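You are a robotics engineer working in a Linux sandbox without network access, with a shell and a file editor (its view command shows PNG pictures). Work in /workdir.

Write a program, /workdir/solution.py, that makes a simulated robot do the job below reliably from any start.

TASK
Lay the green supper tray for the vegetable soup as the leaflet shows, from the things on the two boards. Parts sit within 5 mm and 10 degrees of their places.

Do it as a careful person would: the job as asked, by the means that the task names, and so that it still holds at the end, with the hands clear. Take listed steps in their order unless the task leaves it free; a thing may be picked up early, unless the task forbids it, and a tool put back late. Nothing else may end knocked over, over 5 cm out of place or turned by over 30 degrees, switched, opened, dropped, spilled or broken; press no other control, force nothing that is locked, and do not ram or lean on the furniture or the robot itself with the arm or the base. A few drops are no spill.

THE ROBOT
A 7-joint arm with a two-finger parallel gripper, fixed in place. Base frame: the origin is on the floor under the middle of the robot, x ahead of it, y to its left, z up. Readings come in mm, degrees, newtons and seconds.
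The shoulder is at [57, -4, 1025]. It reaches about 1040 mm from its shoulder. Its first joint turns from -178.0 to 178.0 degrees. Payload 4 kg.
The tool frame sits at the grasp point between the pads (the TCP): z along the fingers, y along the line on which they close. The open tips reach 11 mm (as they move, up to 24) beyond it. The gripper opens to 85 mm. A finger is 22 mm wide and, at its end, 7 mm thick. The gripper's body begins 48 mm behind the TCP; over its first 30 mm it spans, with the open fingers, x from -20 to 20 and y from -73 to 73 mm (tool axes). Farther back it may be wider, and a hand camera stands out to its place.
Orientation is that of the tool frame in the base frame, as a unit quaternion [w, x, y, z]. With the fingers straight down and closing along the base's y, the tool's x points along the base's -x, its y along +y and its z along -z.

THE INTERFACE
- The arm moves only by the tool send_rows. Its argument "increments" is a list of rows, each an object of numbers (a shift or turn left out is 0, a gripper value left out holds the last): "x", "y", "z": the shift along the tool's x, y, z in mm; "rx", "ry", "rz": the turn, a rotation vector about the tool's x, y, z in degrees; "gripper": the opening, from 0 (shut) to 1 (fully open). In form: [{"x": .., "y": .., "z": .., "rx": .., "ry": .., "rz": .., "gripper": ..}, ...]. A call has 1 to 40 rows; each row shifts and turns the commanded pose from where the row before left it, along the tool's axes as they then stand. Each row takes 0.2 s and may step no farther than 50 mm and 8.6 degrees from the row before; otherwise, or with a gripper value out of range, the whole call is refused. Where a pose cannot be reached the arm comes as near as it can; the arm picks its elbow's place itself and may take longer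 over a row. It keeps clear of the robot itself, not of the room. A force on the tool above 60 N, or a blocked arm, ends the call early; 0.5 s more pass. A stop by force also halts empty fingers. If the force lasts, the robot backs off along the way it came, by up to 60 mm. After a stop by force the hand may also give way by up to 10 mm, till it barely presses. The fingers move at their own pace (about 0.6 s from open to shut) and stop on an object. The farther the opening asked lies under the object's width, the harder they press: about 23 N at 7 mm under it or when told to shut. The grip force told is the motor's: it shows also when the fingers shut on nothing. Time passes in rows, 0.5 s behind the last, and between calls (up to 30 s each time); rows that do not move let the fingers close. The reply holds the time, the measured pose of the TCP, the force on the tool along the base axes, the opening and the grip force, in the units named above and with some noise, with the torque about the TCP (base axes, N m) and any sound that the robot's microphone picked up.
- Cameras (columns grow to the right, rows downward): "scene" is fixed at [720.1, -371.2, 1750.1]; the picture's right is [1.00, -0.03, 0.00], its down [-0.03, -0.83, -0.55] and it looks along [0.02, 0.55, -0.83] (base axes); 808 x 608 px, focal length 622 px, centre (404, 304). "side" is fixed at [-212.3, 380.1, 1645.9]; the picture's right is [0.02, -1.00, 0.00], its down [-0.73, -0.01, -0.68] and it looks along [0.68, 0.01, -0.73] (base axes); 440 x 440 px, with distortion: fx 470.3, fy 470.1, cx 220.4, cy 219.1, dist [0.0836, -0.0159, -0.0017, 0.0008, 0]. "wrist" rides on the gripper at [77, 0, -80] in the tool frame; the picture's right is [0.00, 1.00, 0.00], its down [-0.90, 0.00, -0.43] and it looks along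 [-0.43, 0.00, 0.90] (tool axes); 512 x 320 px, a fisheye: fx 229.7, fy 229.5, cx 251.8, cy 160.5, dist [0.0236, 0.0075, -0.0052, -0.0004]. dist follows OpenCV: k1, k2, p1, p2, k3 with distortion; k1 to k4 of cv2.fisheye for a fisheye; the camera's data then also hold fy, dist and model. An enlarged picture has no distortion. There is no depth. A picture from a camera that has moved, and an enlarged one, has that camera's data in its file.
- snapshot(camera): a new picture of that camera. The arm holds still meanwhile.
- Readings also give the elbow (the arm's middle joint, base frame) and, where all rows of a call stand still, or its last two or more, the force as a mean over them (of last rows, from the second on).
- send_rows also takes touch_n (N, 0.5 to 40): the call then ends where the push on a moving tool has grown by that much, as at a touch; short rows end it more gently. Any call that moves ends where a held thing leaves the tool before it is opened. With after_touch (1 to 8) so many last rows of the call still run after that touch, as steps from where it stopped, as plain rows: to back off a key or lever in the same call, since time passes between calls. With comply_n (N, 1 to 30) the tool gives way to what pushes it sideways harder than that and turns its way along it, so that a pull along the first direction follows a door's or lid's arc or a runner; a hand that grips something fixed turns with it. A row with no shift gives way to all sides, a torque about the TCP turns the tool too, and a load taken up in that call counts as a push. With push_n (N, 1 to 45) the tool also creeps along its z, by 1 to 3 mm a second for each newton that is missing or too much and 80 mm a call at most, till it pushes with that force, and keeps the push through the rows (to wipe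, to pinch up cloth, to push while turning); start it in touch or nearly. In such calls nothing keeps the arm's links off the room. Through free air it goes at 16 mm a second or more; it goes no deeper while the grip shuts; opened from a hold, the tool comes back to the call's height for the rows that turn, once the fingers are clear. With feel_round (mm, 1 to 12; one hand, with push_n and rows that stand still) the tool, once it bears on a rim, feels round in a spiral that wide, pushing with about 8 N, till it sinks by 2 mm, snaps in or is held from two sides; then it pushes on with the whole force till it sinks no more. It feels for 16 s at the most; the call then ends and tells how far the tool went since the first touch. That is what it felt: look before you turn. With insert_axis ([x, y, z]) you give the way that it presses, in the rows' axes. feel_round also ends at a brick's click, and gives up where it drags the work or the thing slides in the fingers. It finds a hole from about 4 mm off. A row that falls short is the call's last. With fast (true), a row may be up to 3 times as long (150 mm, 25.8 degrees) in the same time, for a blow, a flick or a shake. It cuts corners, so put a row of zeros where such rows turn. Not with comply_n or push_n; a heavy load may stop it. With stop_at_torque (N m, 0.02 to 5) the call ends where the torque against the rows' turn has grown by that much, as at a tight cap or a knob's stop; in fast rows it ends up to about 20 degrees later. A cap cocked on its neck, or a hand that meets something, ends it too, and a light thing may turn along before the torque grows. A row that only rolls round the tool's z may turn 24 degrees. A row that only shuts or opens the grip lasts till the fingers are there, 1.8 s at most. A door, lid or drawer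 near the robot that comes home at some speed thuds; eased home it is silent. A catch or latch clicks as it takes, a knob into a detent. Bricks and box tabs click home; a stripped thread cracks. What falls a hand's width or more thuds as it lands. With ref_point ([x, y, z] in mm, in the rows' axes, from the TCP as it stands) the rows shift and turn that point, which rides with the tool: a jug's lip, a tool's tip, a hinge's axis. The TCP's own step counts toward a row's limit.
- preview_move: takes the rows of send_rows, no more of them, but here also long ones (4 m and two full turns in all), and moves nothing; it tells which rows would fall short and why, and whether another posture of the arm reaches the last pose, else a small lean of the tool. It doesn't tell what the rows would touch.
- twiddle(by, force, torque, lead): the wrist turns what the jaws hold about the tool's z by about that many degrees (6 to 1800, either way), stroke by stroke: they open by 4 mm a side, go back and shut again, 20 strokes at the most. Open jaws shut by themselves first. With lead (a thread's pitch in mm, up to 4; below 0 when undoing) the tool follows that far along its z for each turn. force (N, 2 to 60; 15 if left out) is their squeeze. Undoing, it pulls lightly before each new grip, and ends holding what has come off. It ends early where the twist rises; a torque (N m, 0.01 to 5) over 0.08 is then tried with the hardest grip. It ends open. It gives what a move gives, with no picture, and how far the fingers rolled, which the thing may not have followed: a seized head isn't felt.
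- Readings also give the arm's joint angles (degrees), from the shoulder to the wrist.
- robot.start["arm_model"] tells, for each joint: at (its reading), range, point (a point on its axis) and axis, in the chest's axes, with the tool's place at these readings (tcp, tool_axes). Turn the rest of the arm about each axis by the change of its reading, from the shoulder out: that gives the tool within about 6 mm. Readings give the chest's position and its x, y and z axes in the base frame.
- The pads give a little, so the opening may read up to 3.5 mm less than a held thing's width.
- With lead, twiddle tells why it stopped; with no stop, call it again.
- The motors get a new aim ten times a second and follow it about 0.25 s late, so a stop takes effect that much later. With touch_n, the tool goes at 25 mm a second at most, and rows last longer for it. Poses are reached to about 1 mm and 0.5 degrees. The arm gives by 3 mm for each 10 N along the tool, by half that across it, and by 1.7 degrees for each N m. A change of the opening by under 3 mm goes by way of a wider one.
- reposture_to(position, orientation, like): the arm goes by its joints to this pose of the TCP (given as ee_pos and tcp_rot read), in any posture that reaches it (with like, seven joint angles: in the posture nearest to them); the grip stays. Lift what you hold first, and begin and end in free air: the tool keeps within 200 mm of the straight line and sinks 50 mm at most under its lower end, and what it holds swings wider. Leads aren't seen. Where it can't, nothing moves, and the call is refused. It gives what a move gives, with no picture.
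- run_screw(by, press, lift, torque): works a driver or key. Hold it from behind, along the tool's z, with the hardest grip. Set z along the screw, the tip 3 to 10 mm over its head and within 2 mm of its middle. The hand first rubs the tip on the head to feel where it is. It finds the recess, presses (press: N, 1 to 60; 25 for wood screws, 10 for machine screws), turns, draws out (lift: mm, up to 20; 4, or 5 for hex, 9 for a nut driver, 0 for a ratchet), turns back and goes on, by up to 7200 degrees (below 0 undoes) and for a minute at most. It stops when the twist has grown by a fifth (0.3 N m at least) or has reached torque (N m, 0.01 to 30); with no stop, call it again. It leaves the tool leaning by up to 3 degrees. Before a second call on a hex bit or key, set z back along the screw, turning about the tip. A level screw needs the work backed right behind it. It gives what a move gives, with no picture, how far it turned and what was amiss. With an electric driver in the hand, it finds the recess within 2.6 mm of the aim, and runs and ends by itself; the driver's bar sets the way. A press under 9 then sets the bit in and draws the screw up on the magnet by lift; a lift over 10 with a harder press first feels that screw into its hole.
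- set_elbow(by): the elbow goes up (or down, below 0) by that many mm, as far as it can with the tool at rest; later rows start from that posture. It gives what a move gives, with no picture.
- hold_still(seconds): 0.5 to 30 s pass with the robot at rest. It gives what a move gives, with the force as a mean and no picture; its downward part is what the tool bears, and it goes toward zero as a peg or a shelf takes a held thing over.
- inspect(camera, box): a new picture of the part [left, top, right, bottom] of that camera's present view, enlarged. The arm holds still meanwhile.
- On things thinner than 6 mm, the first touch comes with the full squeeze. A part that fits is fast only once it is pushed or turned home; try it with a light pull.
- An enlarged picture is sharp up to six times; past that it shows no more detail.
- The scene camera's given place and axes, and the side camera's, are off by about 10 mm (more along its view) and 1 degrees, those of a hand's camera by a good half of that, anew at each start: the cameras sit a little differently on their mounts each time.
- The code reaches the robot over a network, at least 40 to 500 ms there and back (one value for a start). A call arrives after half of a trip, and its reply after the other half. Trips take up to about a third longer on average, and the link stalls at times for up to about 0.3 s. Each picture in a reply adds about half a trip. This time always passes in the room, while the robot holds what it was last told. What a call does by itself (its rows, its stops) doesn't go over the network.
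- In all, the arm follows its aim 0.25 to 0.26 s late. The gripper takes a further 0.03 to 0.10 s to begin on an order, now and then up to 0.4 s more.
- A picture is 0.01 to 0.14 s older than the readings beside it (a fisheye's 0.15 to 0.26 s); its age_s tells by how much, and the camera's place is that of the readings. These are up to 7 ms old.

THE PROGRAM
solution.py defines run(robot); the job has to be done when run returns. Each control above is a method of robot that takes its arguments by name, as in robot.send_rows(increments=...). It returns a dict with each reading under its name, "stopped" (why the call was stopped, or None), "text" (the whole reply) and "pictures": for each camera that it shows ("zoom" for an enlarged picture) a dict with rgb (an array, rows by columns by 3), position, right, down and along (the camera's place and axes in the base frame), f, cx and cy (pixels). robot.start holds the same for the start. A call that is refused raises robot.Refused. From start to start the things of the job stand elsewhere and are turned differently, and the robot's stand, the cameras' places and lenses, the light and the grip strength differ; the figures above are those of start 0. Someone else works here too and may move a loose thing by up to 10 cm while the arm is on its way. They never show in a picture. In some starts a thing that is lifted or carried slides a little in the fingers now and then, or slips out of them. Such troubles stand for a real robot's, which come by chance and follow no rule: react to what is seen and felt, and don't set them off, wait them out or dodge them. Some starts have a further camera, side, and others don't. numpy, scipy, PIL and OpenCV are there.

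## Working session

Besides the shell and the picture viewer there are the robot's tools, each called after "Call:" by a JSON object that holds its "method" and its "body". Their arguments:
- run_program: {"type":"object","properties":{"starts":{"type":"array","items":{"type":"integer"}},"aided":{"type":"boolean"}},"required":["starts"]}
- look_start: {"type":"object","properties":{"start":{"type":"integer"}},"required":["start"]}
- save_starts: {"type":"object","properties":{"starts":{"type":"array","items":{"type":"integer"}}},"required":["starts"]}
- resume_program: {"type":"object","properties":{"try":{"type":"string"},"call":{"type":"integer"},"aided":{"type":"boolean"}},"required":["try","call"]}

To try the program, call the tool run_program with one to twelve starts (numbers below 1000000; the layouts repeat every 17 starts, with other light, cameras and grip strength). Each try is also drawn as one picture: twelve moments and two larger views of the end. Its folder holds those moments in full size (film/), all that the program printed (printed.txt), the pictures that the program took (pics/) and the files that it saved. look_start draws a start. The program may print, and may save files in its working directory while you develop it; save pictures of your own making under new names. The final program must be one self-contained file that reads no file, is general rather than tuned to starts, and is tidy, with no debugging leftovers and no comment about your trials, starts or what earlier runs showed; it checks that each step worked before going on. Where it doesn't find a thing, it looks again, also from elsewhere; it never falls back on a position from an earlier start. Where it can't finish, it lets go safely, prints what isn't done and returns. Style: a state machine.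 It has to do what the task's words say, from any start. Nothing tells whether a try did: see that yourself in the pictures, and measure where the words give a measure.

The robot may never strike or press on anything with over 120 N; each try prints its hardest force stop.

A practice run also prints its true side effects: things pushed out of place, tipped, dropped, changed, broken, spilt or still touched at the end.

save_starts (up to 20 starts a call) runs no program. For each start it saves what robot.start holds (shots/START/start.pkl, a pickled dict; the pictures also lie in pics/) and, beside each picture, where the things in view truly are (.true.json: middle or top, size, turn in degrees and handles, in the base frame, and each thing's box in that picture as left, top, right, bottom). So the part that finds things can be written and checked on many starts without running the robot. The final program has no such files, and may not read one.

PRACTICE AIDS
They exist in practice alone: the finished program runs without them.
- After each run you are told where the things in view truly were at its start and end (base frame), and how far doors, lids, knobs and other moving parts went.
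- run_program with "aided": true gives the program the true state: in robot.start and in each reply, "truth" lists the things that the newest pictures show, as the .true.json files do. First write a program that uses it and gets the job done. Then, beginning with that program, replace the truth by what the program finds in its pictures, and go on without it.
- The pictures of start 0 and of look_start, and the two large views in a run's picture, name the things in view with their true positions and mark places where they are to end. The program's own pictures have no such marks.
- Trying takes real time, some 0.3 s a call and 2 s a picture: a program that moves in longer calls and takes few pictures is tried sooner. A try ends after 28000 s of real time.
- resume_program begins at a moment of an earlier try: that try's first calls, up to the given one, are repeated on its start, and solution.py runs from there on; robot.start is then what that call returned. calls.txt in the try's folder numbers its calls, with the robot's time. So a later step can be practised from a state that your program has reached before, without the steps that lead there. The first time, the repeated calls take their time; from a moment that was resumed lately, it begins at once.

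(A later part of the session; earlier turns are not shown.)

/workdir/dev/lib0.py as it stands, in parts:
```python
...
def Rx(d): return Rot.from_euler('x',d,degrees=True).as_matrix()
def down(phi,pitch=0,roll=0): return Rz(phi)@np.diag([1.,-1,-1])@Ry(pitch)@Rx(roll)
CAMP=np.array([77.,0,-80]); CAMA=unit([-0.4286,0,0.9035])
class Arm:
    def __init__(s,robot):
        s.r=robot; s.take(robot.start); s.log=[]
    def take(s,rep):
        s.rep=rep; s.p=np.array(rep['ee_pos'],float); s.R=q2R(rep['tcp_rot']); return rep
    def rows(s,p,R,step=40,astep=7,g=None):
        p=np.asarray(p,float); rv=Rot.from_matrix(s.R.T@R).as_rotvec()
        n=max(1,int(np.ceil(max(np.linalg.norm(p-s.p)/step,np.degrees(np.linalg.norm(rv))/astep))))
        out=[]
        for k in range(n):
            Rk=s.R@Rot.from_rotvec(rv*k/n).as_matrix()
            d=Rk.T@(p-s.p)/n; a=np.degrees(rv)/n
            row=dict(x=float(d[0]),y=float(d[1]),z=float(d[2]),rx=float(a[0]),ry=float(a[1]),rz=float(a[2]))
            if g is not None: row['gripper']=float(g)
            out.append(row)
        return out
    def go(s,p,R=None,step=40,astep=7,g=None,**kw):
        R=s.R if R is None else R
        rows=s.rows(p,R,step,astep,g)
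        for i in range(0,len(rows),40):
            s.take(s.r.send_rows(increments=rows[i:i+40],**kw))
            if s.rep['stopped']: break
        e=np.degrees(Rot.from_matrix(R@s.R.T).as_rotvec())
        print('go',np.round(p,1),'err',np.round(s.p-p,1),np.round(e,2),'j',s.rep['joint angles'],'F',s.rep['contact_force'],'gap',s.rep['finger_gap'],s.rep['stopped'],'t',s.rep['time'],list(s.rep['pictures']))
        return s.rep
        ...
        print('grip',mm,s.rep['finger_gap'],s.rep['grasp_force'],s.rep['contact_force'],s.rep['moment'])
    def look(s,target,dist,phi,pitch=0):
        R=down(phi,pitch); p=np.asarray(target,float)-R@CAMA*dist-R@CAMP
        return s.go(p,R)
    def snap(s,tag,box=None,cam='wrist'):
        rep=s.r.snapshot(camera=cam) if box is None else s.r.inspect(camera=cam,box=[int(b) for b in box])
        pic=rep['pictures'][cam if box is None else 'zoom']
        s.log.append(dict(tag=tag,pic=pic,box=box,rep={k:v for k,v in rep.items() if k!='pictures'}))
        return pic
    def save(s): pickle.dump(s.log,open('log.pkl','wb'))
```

```bash
cd /workdir; ls runs/004_start0/pics; cat runs/004_start0/calls.txt; cat > dev/mont.py <<'EOF'
import sys
from PIL import Image
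def mont(files,out,cols=2,scale=1):
    ims=[Image.open(f).convert('RGB') for f in files]
    ims=[i.resize((int(i.width*scale),int(i.height*scale)),Image.LANCZOS) for i in ims]
    w=max(i.width for i in ims);h=max(i.height for i in ims)
    W=Image.new('RGB',(w*cols,h*((len(ims)+cols-1)//cols)))
    for k,i in enumerate(ims): W.paste(i,((k%cols)*w,(k//cols)*h))
    W.save(out)
if __name__=='__main__': mont(sys.argv[4:],sys.argv[1],int(sys.argv[2]),float(sys.argv[3]))
EOF
python3 dev/mont.py pics/a.png 3 1 runs/004_start0/pics/00[1-9]_*.png
```

```text
000_scene.json
000_scene.png
000_side.json
000_side.png
000_wrist.json
000_wrist.png
003_wrist.json
003_wrist.png
004_zoom.json
004_zoom.png
007_wrist.json
007_wrist.png
008_zoom.json
008_zoom.png
012_wrist.json
012_wrist.png
013_zoom.json
013_zoom.png
016_wrist.json
016_wrist.png
017_scene.json
017_scene.png
1 2.2 s send_rows
2 3.9 s send_rows
3 4.2 s snapshot
4 4.6 s inspect
5 7.4 s send_rows
6 7.8 s snapshot
7 8.2 s inspect
8 11.0 s send_rows
9 13.9 s send_rows
10 14.2 s snapshot
11 14.7 s inspect
12 16.6 s send_rows
13 17.6 s send_rows
14 17.9 s snapshot
15 18.4 s snapshot
```

View /workdir/pics/a.png

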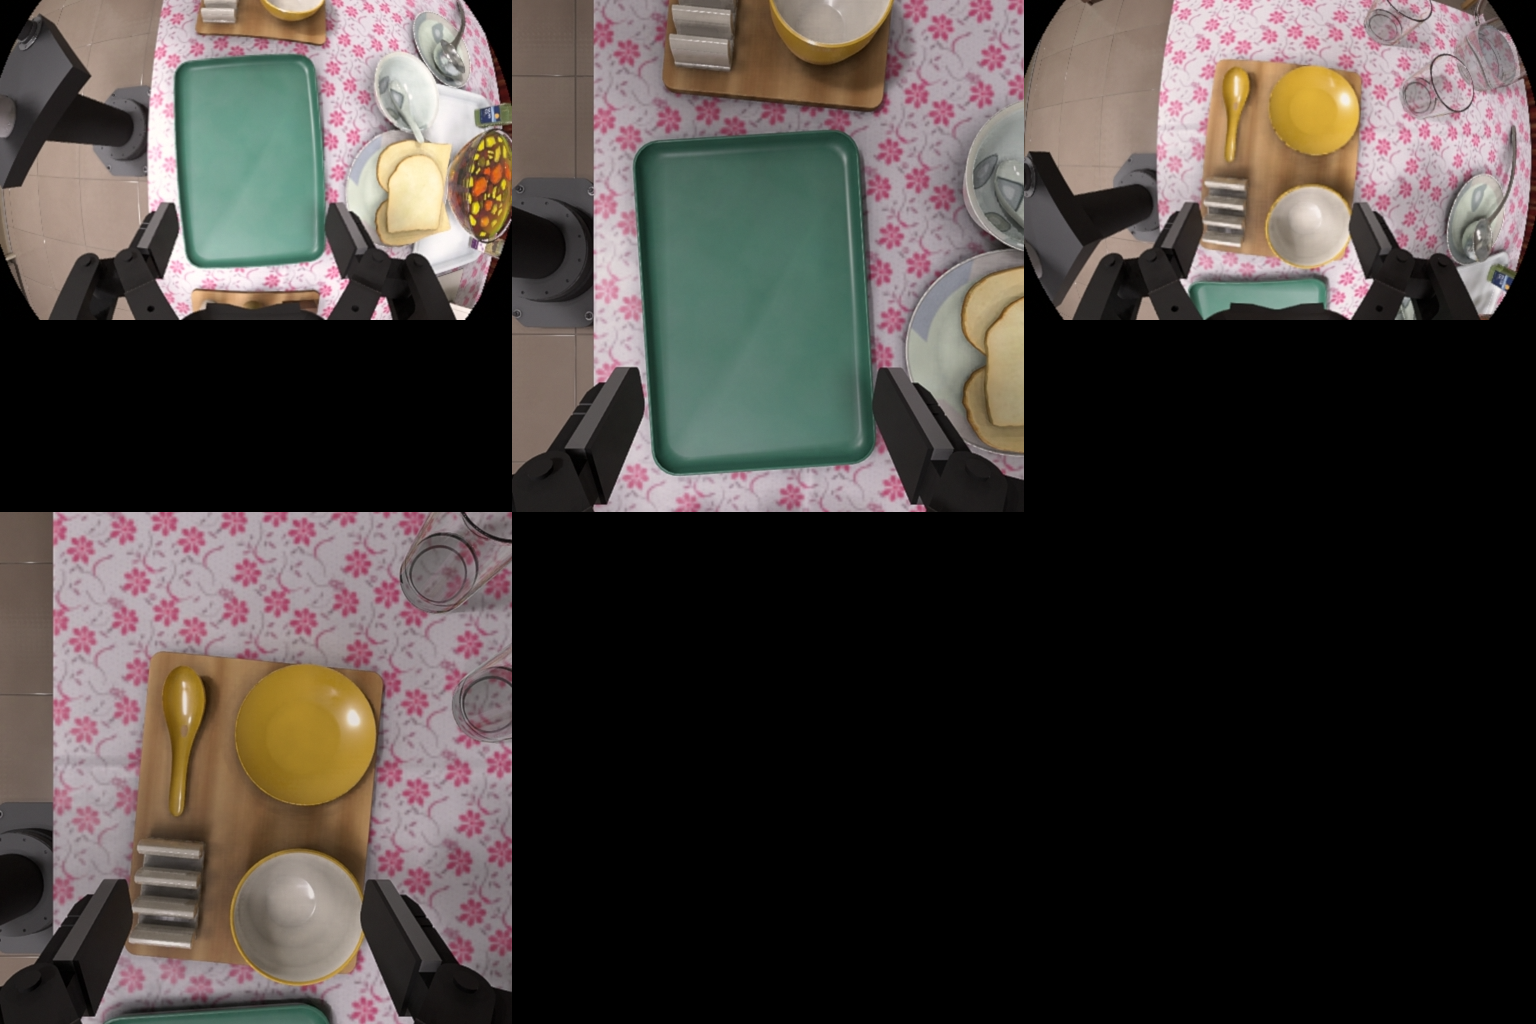

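```bash
cd /workdir; cat > solution.py <<'EOF'
import numpy as np
def run(robot):
    x=robot.start['pictures']['scene']['position'][0]
    c={898.8:(672,452),821.3:(678,437)}.get(round(float(x),1),(696,522))
    robot.inspect(camera='scene', box=[c[0]-56,c[1]-42,c[0]+56,c[1]+42])
    c={898.8:(583,378),821.3:(600,375)}.get(round(float(x),1),(650,435))
    robot.inspect(camera='scene', box=[c[0]-56,c[1]-42,c[0]+56,c[1]+42])
EOF
```

```text
(no output)
```

Call:
{"method": "run_program", "body": {"starts": [2,6,16]}}

```text
start 2: the program ran to its end; ended at 1 s after 2 calls; force stops 0; side effects: none; picture: runs/005_start2/film.png
truly, at the start (base frame, mm): green supper tray middle [534.0, 337.0, 738.0], turned -47.0 degrees; cruet block middle [795.0, 137.0, 752.0], turned -48.0 degrees; olive oil cruet middle [683.0, 150.0, 797.0], turned -48.0 degrees; salt pot middle [631.0, 103.0, 769.0], turned -48.0 degrees; pepper pot middle [730.0, 98.0, 769.0], turned -48.0 degrees; almond oil cruet middle [678.0, 51.0, 797.0], turned -48.0 degrees; yellow saucer middle [251.0, 651.0, 749.0], turned -42.0 degrees; yellow bowl middle [361.0, 554.0, 766.0], turned -42.0 degrees; toast rack middle [288.0, 474.0, 754.0], turned 48.0 degrees; toast half middle [749.0, -44.0, 768.0], turned -48.0 degrees; toast half middle [776.0, -19.0, 768.0], turned -48.0 degrees; toast half middle [803.0, 5.0, 768.0], turned -48.0 degrees; yellow spoon middle [190.0, 560.0, 750.0], turned -42.0 degrees; beech board middle [760.0, 71.0, 742.0], turned -48.0 degrees
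truly, at the end (base frame, mm): green supper tray middle [534.0, 337.0, 738.0], turned -47.0 degrees; cruet block middle [795.0, 137.0, 752.0], turned -48.0 degrees; olive oil cruet middle [683.0, 150.0, 797.0], turned -48.0 degrees; salt pot middle [631.0, 103.0, 769.0], turned -48.0 degrees; pepper pot middle [730.0, 98.0, 769.0], turned -48.0 degrees; almond oil cruet middle [678.0, 51.0, 797.0], turned -48.0 degrees; yellow saucer middle [251.0, 651.0, 749.0], turned -42.0 degrees; yellow bowl middle [361.0, 554.0, 766.0], turned -42.0 degrees; toast rack middle [288.0, 474.0, 754.0], turned 48.0 degrees; toast half middle [749.0, -44.0, 768.0], turned -48.0 degrees; toast half middle [776.0, -19.0, 768.0], turned -48.0 degrees; toast half middle [803.0, 5.0, 768.0], turned -48.0 degrees; yellow spoon middle [190.0, 560.0, 750.0], turned -42.0 degrees; beech board middle [760.0, 71.0, 742.0], turned -48.0 degrees

start 6: the program ran to its end; ended at 1 s after 2 calls; force stops 0; side effects: none; picture: runs/005_start6/film.png
truly, at the start (base frame, mm): green supper tray middle [529.0, 310.0, 738.0], turned -41.0 degrees; cruet block middle [822.0, 139.0, 752.0], turned -48.0 degrees; olive oil cruet middle [710.0, 151.0, 797.0], turned -48.0 degrees; salt pot middle [658.0, 104.0, 769.0], turned -48.0 degrees; pepper pot middle [757.0, 99.0, 769.0], turned -48.0 degrees; almond oil cruet middle [705.0, 52.0, 797.0], turned -48.0 degrees; yellow saucer middle [233.0, 641.0, 749.0], turned -45.0 degrees; yellow bowl middle [338.0, 538.0, 766.0], turned -45.0 degrees; toast rack middle [261.0, 462.0, 754.0], turned 45.0 degrees; toast half middle [777.0, -42.0, 768.0], turned -48.0 degrees; toast half middle [803.0, -18.0, 768.0], turned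 -48.0 degrees; toast half middle [830.0, 6.0, 768.0], turned -48.0 degrees; yellow spoon middle [168.0, 554.0, 750.0], turned -45.0 degrees; beech board middle [257.0, 563.0, 734.0], turned -45.0 degrees
truly, at the end (base frame, mm): green supper tray middle [529.0, 310.0, 738.0], turned -41.0 degrees; cruet block middle [822.0, 139.0, 752.0], turned -48.0 degrees; olive oil cruet middle [710.0, 151.0, 797.0], turned -48.0 degrees; salt pot middle [658.0, 104.0, 769.0], turned -48.0 degrees; pepper pot middle [757.0, 99.0, 769.0], turned -48.0 degrees; almond oil cruet middle [705.0, 52.0, 797.0], turned -48.0 degrees; yellow saucer middle [233.0, 641.0, 749.0], turned -45.0 degrees; yellow bowl middle [338.0, 538.0, 766.0], turned -45.0 degrees; toast rack middle [261.0, 462.0, 754.0], turned 45.0 degrees; toast half middle [777.0, -42.0, 768.0], turned -48.0 degrees; toast half middle [803.0, -18.0, 768.0], turned -48.0 degrees; toast half middle [830.0, 6.0, 768.0], turned -48.0 degrees; yellow spoon middle [168.0, 554.0, 750.0], turned -45.0 degrees; beech board middle [257.0, 563.0, 734.0], turned -45.0 degrees

start 16: the program ran to its end; ended at 0 s after 2 calls; force stops 0; side effects: none; picture: runs/005_start16/film.png
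truly, at the start (base frame, mm): green supper tray middle [512.0, 329.0, 738.0], turned -41.0 degrees; cruet block middle [777.0, 133.0, 752.0], turned -46.0 degrees; olive oil cruet middle [664.0, 142.0, 797.0], turned -46.0 degrees; salt pot middle [614.0, 93.0, 769.0], turned -46.0 degrees; pepper pot middle [712.0, 92.0, 769.0], turned -46.0 degrees; almond oil cruet middle [662.0, 43.0, 797.0], turned -46.0 degrees; yellow saucer middle [264.0, 660.0, 749.0], turned -55.0 degrees; yellow bowl middle [349.0, 540.0, 766.0], turned -55.0 degrees; toast rack middle [260.0, 479.0, 754.0], turned 35.0 degrees; toast half middle [737.0, -48.0, 768.0], turned -46.0 degrees; toast half middle [763.0, -23.0, 768.0], turned -46.0 degrees; toast half middle [789.0, 2.0, 768.0], turned -46.0 degrees; yellow spoon middle [184.0, 585.0, 750.0], turned -55.0 degrees; beech board middle [744.0, 67.0, 742.0], turned -46.0 degrees
truly, at the end (base frame, mm): green supper tray middle [512.0, 329.0, 738.0], turned -41.0 degrees; cruet block middle [777.0, 133.0, 752.0], turned -46.0 degrees; olive oil cruet middle [664.0, 142.0, 797.0], turned -46.0 degrees; salt pot middle [614.0, 93.0, 769.0], turned -46.0 degrees; pepper pot middle [712.0, 92.0, 769.0], turned -46.0 degrees; almond oil cruet middle [662.0, 43.0, 797.0], turned -46.0 degrees; yellow saucer middle [264.0, 660.0, 749.0], turned -55.0 degrees; yellow bowl middle [349.0, 540.0, 766.0], turned -55.0 degrees; toast rack middle [260.0, 479.0, 754.0], turned 35.0 degrees; toast half middle [737.0, -48.0, 768.0], turned -46.0 degrees; toast half middle [763.0, -23.0, 768.0], turned -46.0 degrees; toast half middle [789.0, 2.0, 768.0], turned -46.0 degrees; yellow spoon middle [184.0, 585.0, 750.0], turned -55.0 degrees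; beech board middle [744.0, 67.0, 742.0], turned -46.0 degrees
```

```bash
cd /workdir; python3 dev/mont.py pics/a.png 2 1 runs/005_start{2,6,16}/pics/00[12]_zoom.png
```

```text
(no output)
```

View /workdir/pics/a.png

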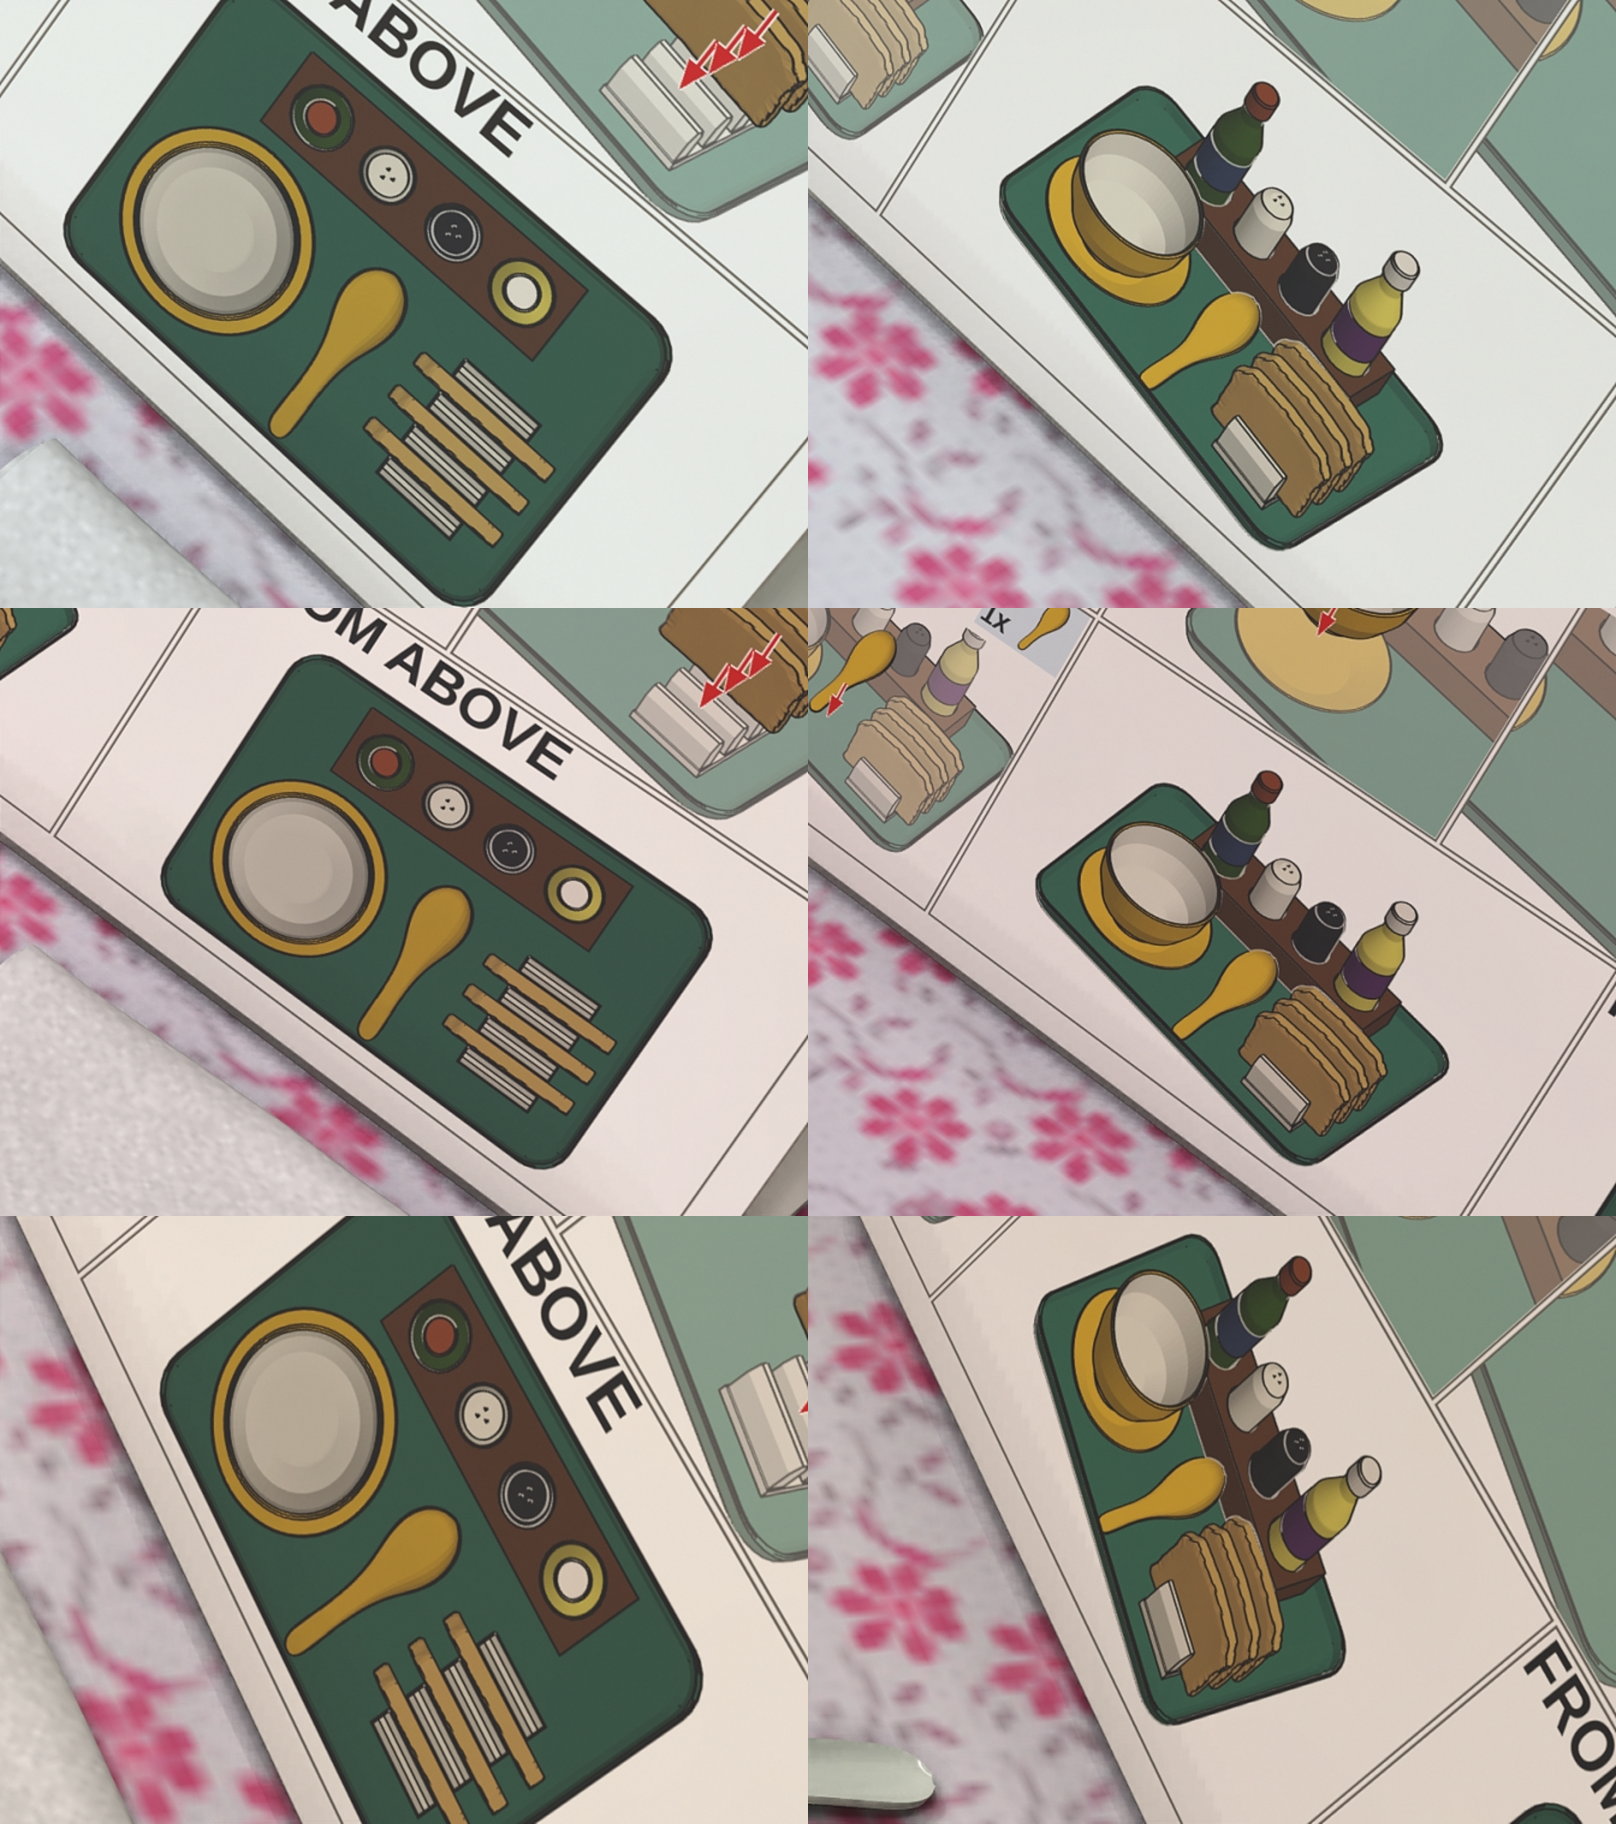

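```bash
cd /workdir; cat > dev/plan.py <<'EOF'
import cv2,numpy as np
outs=[]
for st,cs in ((2,[(240,-25),(690,340),(462,625),(48,235)]),(6,[(308,32),(730,318),(555,578),(146,285)])):
    im=cv2.imread(f'runs/005_start{st}/pics/001_zoom.png'); g=im.astype(np.float32).mean(2)
    cs=np.array(cs,float)
    for it in range(3):
        L=[]
        for k in range(4):
            a,b=cs[k],cs[(k+1)%4]; d=(b-a)/np.linalg.norm(b-a); n=np.array([d[1],-d[0]])
            P=[]
            for t in np.linspace(.18,.82,80):
                s=np.arange(-14,6 if it else 12,.1); q=a+(b-a)*t+s[:,None]*n
                v=cv2.remap(g,q[None,:,0].astype('f'),q[None,:,1].astype('f'),cv2.INTER_LINEAR)[0]
                i=np.argmax(v>125)
                if i>0: P.append(q[i])
            P=np.array(P,'f'); vx,vy,x0,y0=cv2.fitLine(P,cv2.DIST_HUBER,0,.01,.01).ravel()
            L.append(np.cross([x0,y0,1],[x0+vx,y0+vy,1]))
        cs=np.array([(lambda p:p[:2]/p[2])(np.cross(L[k-1],L[k])) for k in range(4)])
    S=4; dst=np.array([(-160,107.5),(160,107.5),(160,-107.5),(-160,-107.5)])
    px=np.c_[(dst[:,0]+170)*S,(115-dst[:,1])*S]
    H=cv2.getPerspectiveTransform(cs.astype('f'),px.astype('f'))
    o=cv2.warpPerspective(im,H,(340*S,230*S),flags=cv2.INTER_CUBIC); outs.append(o); cv2.imwrite(f'pics/plan{st}.png',o)
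o=(outs[0]//2+outs[1]//2).copy(); cv2.imwrite('pics/plan_avg.png',o)
for u in range(-160,161,20):
    cv2.line(o,((u+170)*S,0),((u+170)*S,230*S),(255,255,0),1); cv2.putText(o,str(u),((u+170)*S+2,14),0,.45,(0,0,255),1)
for v in range(-100,101,20):
    cv2.line(o,(0,(115-v)*S),(340*S,(115-v)*S),(255,255,0),1); cv2.putText(o,str(v),(0,(115-v)*S-2),0,.45,(0,0,255),1)
cv2.imwrite('pics/a.png',o)
EOF
python3 dev/plan.py
```

```text
(no output)
```

View /workdir/pics/a.png

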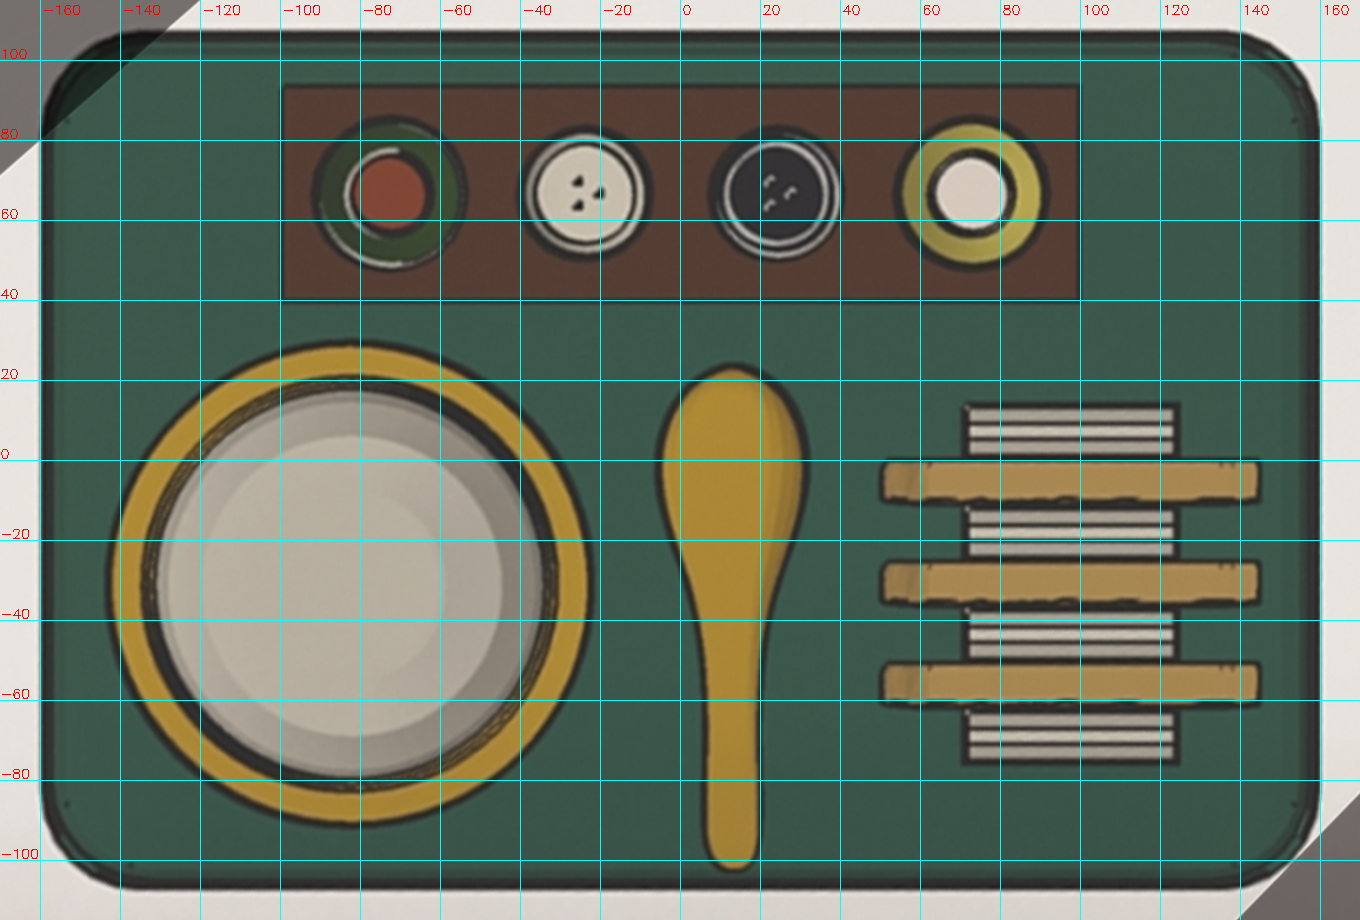

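```bash
cd /workdir
python3 - <<'EOF'
import re
s=open('/workdir/dev/lib0.py').read()
s=s.replace("s.r=robot; s.take(robot.start); s.log=[]","s.r=robot; s.take(robot.start); s.log=[]; s.cp=s.p.copy(); s.cR=s.R.copy()")
s=s.replace("rv=Rot.from_matrix(s.R.T@R).as_rotvec()","rv=Rot.from_matrix(s.cR.T@R).as_rotvec()").replace("np.linalg.norm(p-s.p)/step","np.linalg.norm(p-s.cp)/step").replace("Rk=s.R@","Rk=s.cR@").replace("d=Rk.T@(p-s.p)/n","d=Rk.T@(p-s.cp)/n")
s=s.replace("        R=s.R if R is None else R\n","        R=s.cR if R is None else R\n        p=np.asarray(p,float); W=p-309.5*R[:,2]-[57,-4,1025]\n        if np.linalg.norm(W)>725: print('SKIP',p,np.linalg.norm(W)); return\n")
s=s.replace("        e=np.degrees(","        s.cp,s.cR=(s.p.copy(),s.R.copy()) if s.rep['stopped'] else (p.copy(),R.copy())\n        e=np.degrees(")
s=s.replace("""phi,pitch=0):
        R=down(phi,pitch); p""","""phi,pitch=0,roll=0):
        R=down(phi,pitch,roll); p""")
s+='''    def zoom(s,tag,P,half):
        pic=s.log[0]['pic']; Rc=np.array([[0,1,0],[-0.9035,0,-0.4286],[-0.4286,0,0.9035]])
        q=Rc@(s.R.T@(np.asarray(P,float)-s.p)-CAMP); r=np.hypot(q[0],q[1]); th=np.arctan2(r,q[2])
        c=np.array([251.8,160.5])+229.7*th*q[:2]/max(r,1e-6); h=229.7*half/np.linalg.norm(q)
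        return s.snap(tag,[max(0,c[0]-h),max(0,c[1]-h),min(512,c[0]+h),min(320,c[1]+h)])
'''
open('/workdir/dev/lib0.py','w').write(s)
EOF
cat > solution.py <<'EOF'
import sys,os
sys.path.insert(0,'/workdir/dev')
from lib0 import *
def run(robot):
    a=Arm(robot)
    T={t['name']:np.array(t['centre']) for t in robot.start['truth']}
    a.go([480,280,1000],down(135))
    for phi,pitch,roll in ((135,0,0),(90,25,0),(45,25,0),(45,0,0),(0,25,0),(-45,0,0)):
        a.look([524,327,730],300,phi,pitch,roll)
        a.snap('cal'); a.snap('calz',[96,0,416,320])
    a.go([480,280,1000],down(20,15))
    a.look([770,80,740],290,0,25)
    a.snap('right'); a.zoom('rightz',[770,80,740],170)
    for n in ('cruet block','olive oil cruet','salt pot','toast half'): a.zoom(n,T[n],110 if 'block' in n else 60)
    a.go([480,180,1000],down(-45,0))
    # side views of the right board from the table's front
    a.look([740,50,770],260,-45,10,-55) if down(-45,10,-55)[:,2]@[1,1,0]>0 else a.look([740,50,770],260,-45,10,55)
    a.snap('rside')
    for n in ('almond oil cruet','olive oil cruet','salt pot','pepper pot'): a.zoom(n,T[n],65)
    a.zoom('toast',[773,-32,768],65)
    a.go([480,180,1000],down(0,0))
    a.go([380,400,1000],down(60,15))
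    a.look([300,580,740],250,50,25)
    a.snap('left')
    for n in ('yellow saucer','yellow bowl','toast rack','yellow spoon'): a.zoom(n,T[n],70)
    a.go([300,450,950],down(130,0))
    r=65 if down(130,20,65)[:,2]@[1,1,0]>0 else -65
    a.look([260,560,760],230,130,20,r)
    a.snap('lside')
    for n in ('yellow saucer','yellow bowl','toast rack','yellow spoon'): a.zoom(n,T[n],70)
    a.save()
EOF
python3 - <<'EOF'
import sys
sys.path.insert(0,'/workdir/dev')
from lib0 import *
for t,d,R in (([740,50,770],260,down(-45,10,55)),([740,50,770],260,down(-45,10,-55)),([260,560,760],230,down(130,20,65)),([260,560,760],230,down(130,20,-65))):
    p=np.asarray(t,float)-R@CAMA*d-R@CAMP; print(p.round(),R[:,2].round(2),(R@CAMA).round(2),(p-309*R[:,2]).round())
EOF
```

```text
[663. -53. 863.] [ 0.65  0.51 -0.56] [ 0.29  0.76 -0.58] [ 463. -210. 1038.]
[843. 127. 863.] [-0.51 -0.65 -0.56] [-0.76 -0.29 -0.58] [1000.  327. 1038.]
[348. 636. 818.] [-0.79 -0.47 -0.4 ] [-0.45 -0.73 -0.51] [591. 782. 941.]
[170. 487. 818.] [ 0.6   0.69 -0.4 ] [ 0.8   0.32 -0.51] [-16. 273. 941.]
```

```bash
cd /workdir; sed -i 's/r=65 if .*/r=-60/' solution.py
```

```text
(no output)
```

Call:
{"method": "run_program", "body": {"starts": [0], "aided": true}}

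```text
start 0: the program ran to its end; ended at 56 s after 50 calls; force stops 0; side effects: none; picture: runs/006_start0/film.png
truly, at the start (base frame, mm): green supper tray middle [524.0, 327.0, 738.0], turned -41.0 degrees; cruet block middle [813.0, 150.0, 752.0], turned -46.0 degrees; olive oil cruet middle [700.0, 159.0, 797.0], turned -46.0 degrees; salt pot middle [650.0, 110.0, 769.0], turned -46.0 degrees; pepper pot middle [749.0, 109.0, 769.0], turned -46.0 degrees; almond oil cruet middle [698.0, 60.0, 797.0], turned -46.0 degrees; yellow saucer middle [288.0, 665.0, 749.0], turned -50.0 degrees; yellow bowl middle [384.0, 553.0, 766.0], turned -50.0 degrees; toast rack middle [301.0, 484.0, 754.0], turned 40.0 degrees; toast half middle [773.0, -32.0, 768.0], turned -46.0 degrees; toast half middle [799.0, -7.0, 768.0], turned -46.0 degrees; toast half middle [825.0, 18.0, 768.0], turned -46.0 degrees; yellow spoon middle [216.0, 583.0, 750.0], turned -50.0 degrees
truly, at the end (base frame, mm): green supper tray middle [524.0, 327.0, 738.0], turned -41.0 degrees; cruet block middle [813.0, 150.0, 752.0], turned -46.0 degrees; olive oil cruet middle [700.0, 159.0, 797.0], turned -46.0 degrees; salt pot middle [650.0, 110.0, 769.0], turned -46.0 degrees; pepper pot middle [749.0, 109.0, 769.0], turned -46.0 degrees; almond oil cruet middle [698.0, 60.0, 797.0], turned -46.0 degrees; yellow saucer middle [288.0, 665.0, 749.0], turned -50.0 degrees; yellow bowl middle [384.0, 553.0, 766.0], turned -50.0 degrees; toast rack middle [301.0, 484.0, 754.0], turned 40.0 degrees; toast half middle [773.0, -32.0, 768.0], turned -46.0 degrees; toast half middle [799.0, -7.0, 768.0], turned -46.0 degrees; toast half middle [825.0, 18.0, 768.0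], turned -46.0 degrees; yellow spoon middle [216.0, 583.0, 750.0], turned -50.0 degrees; beech board middle [305.0, 585.0, 734.0], turned -50.0 degrees; tumbler middle [268.0, 863.0, 776.0], turned -45.0 degrees; tumbler middle [389.0, 813.0, 776.0], turned -45.0 degrees
go [ 480.  280. 1000.] err [-0.4 -1.7 -0.6] [ 0.17 -0.19  0.28] j [8.6, 35.6, -45.0, 75.9, 24.8, 78.6, 81.7] F [-0.1, 0.8, -0.4] gap 85.1 None t 2.1 []
go [487.5 363.5 921. ] err [ 2.4  0.4 -0. ] [ 0.11 -0.04  0.18] j [20.4, 46.5, -40.6, 70.4, 29.5, 73.4, 74.6] F [0.5, 0.2, 0.2] gap 85.1 None t 3.5 []
go [524.  293.  924.9] err [ 0.3 -0.5  0.1] [ 0.01  0.18 -0.04] j [-7.2, 40.8, -44.6, 89.3, 7.0, 47.1, 59.3] F [-0.3, -0.7, -0.3] gap 85.1 None t 6.9 []
go [500.  303.  924.9] err [0.2 0.8 0.6] [-0.2   0.04  0.15] j [18.0, 24.9, -17.9, 106.8, 5.2, 24.8, 7.9] F [-0.1, -0.4, 0.4] gap 85.1 None t 10.0 []
go [560.5 363.5 921. ] err [-1.1 -1.1 -2.3] [0.21 0.09 0.23] j [32.0, 48.5, -9.3, 56.2, 7.4, 75.9, 4.7] F [0.9, 0.7, 1.1] gap 85.1 None t 12.6 []
go [490.  327.  924.9] err [-1.1  0.4  2.1] [-0.25  0.07  0.06] j [57.9, 27.4, 15.1, 100.7, 18.0, 36.1, -58.8] F [-0.1, -0.3, 0.1] gap 85.1 None t 15.9 []
go [560.5 290.5 921. ] err [ 1.1 -0.4 -0.5] [ 0.11 -0.04  0.03] j [36.7, 42.6, 13.6, 67.5, -9.6, 71.0, -68.5] F [-0.3, -0.1, 0.4] gap 85.1 None t 19.3 []
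go [ 480.  280. 1000.] err [ 0.3 -2.3 -0.7] [ 0.06  0.18 -0.09] j [35.8, 19.0, -0.1, 94.3, 5.3, 52.2, -18.5] F [0.1, 0.3, -0.5] gap 85.1 None t 23.1 []
go [735.9  80.  924.9] err [0.2 0.5 1.4] [ 0.05 -0.04 -0.22] j [11.2, 39.9, 5.4, 76.8, -0.4, 38.6, -7.4] F [-0.2, 0.7, 0.2] gap 85.1 None t 25.7 []
go [ 480.  180. 1000.] err [-1.2 -3.  -1.4] [ 0.07  0.47 -0.08] j [34.6, 22.1, 16.9, 88.4, -6.4, 70.1, -61.7] F [-0.2, -0.3, -0.4] gap 85.1 None t 30.8 []
go [663.3 -52.8 863.5] err [-1.3  1.9  1. ] [ 0.27 -0.12 -0.39] j [-60.3, 62.3, -55.2, 104.0, -34.9, 9.9, 29.8] F [0.0, 0.7, -0.3] gap 85.1 None t 33.7 []
go [ 480.  180. 1000.] err [ 1.9 -0.6 -0.2] [0.11 0.23 0.  ] j [12.2, 23.6, -15.9, 86.3, 6.9, 70.9, -29.1] F [0.6, -0.3, -0.2] gap 85.1 None t 39.5 []
go [ 380.  400. 1000.] err [-2.6  1.  -1. ] [-0.   -0.13 -0.18] j [26.8, 23.4, -33.0, 92.2, 14.1, 53.5, -2.8] F [0.2, -0.1, 0.8] gap 85.1 None t 42.1 []
go [277.9 553.7 884.9] err [ 2.   0.5 -2.3] [ 0.01 -0.14 -0.06] j [64.7, 35.5, -12.9, 96.5, 35.7, 30.1, -52.0] F [0.3, -0.6, 0.0] gap 85.1 None t 44.1 []
go [300. 450. 950.] err [-1.  -0.2  0.4] [-0.05 -0.1  -0.31] j [34.9, 40.5, -49.4, 80.4, 31.0, 73.1, 44.0] F [-0.3, 0.2, -1.0] gap 85.1 None t 49.5 []
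go [176.2 487.6 827.4] err [-2.8 -0.6  1.7] [-0.1  -0.17 -0.3 ] j [83.3, 55.8, -24.3, 137.0, 130.4, 83.4, -106.9] F [-0.2, 0.4, -0.5] gap 85.1 None t 53.4 []
```

```bash
cd /workdir; cat > dev/showlog.py <<'EOF'
import sys,pickle,cv2,numpy as np
def show(log,idx,out,cols=3,S=512):
    ims=[]
    for i in idx:
        im=log[i]['pic']['rgb']; f=S/max(im.shape[:2]); im=cv2.resize(im,None,fx=f,fy=f,interpolation=cv2.INTER_CUBIC)
        c=np.zeros((S,S,3),np.uint8); c[:im.shape[0],:im.shape[1]]=im; cv2.putText(c,f"{i} {log[i]['tag']}",(4,16),0,.5,(0,255,255),1); ims.append(c)
    while len(ims)%cols: ims.append(np.zeros((S,S,3),np.uint8))
    cv2.imwrite(out,np.vstack([np.hstack(ims[k:k+cols]) for k in range(0,len(ims),cols)])[:,:,::-1])
if __name__=='__main__':
    log=pickle.load(open(sys.argv[1]+'/log.pkl','rb'))
    show(log,eval(sys.argv[2]),'pics/a.png',*[int(a) for a in sys.argv[3:]])
EOF
python3 dev/showlog.py runs/006_start0 "[13,14,15,17,19,20,21,22,23]"; cp pics/a.png pics/b.png;  python3 dev/showlog.py runs/006_start0 "[25,26,27,28,29,30,31,32,33]"
```

```text
(no output)
```

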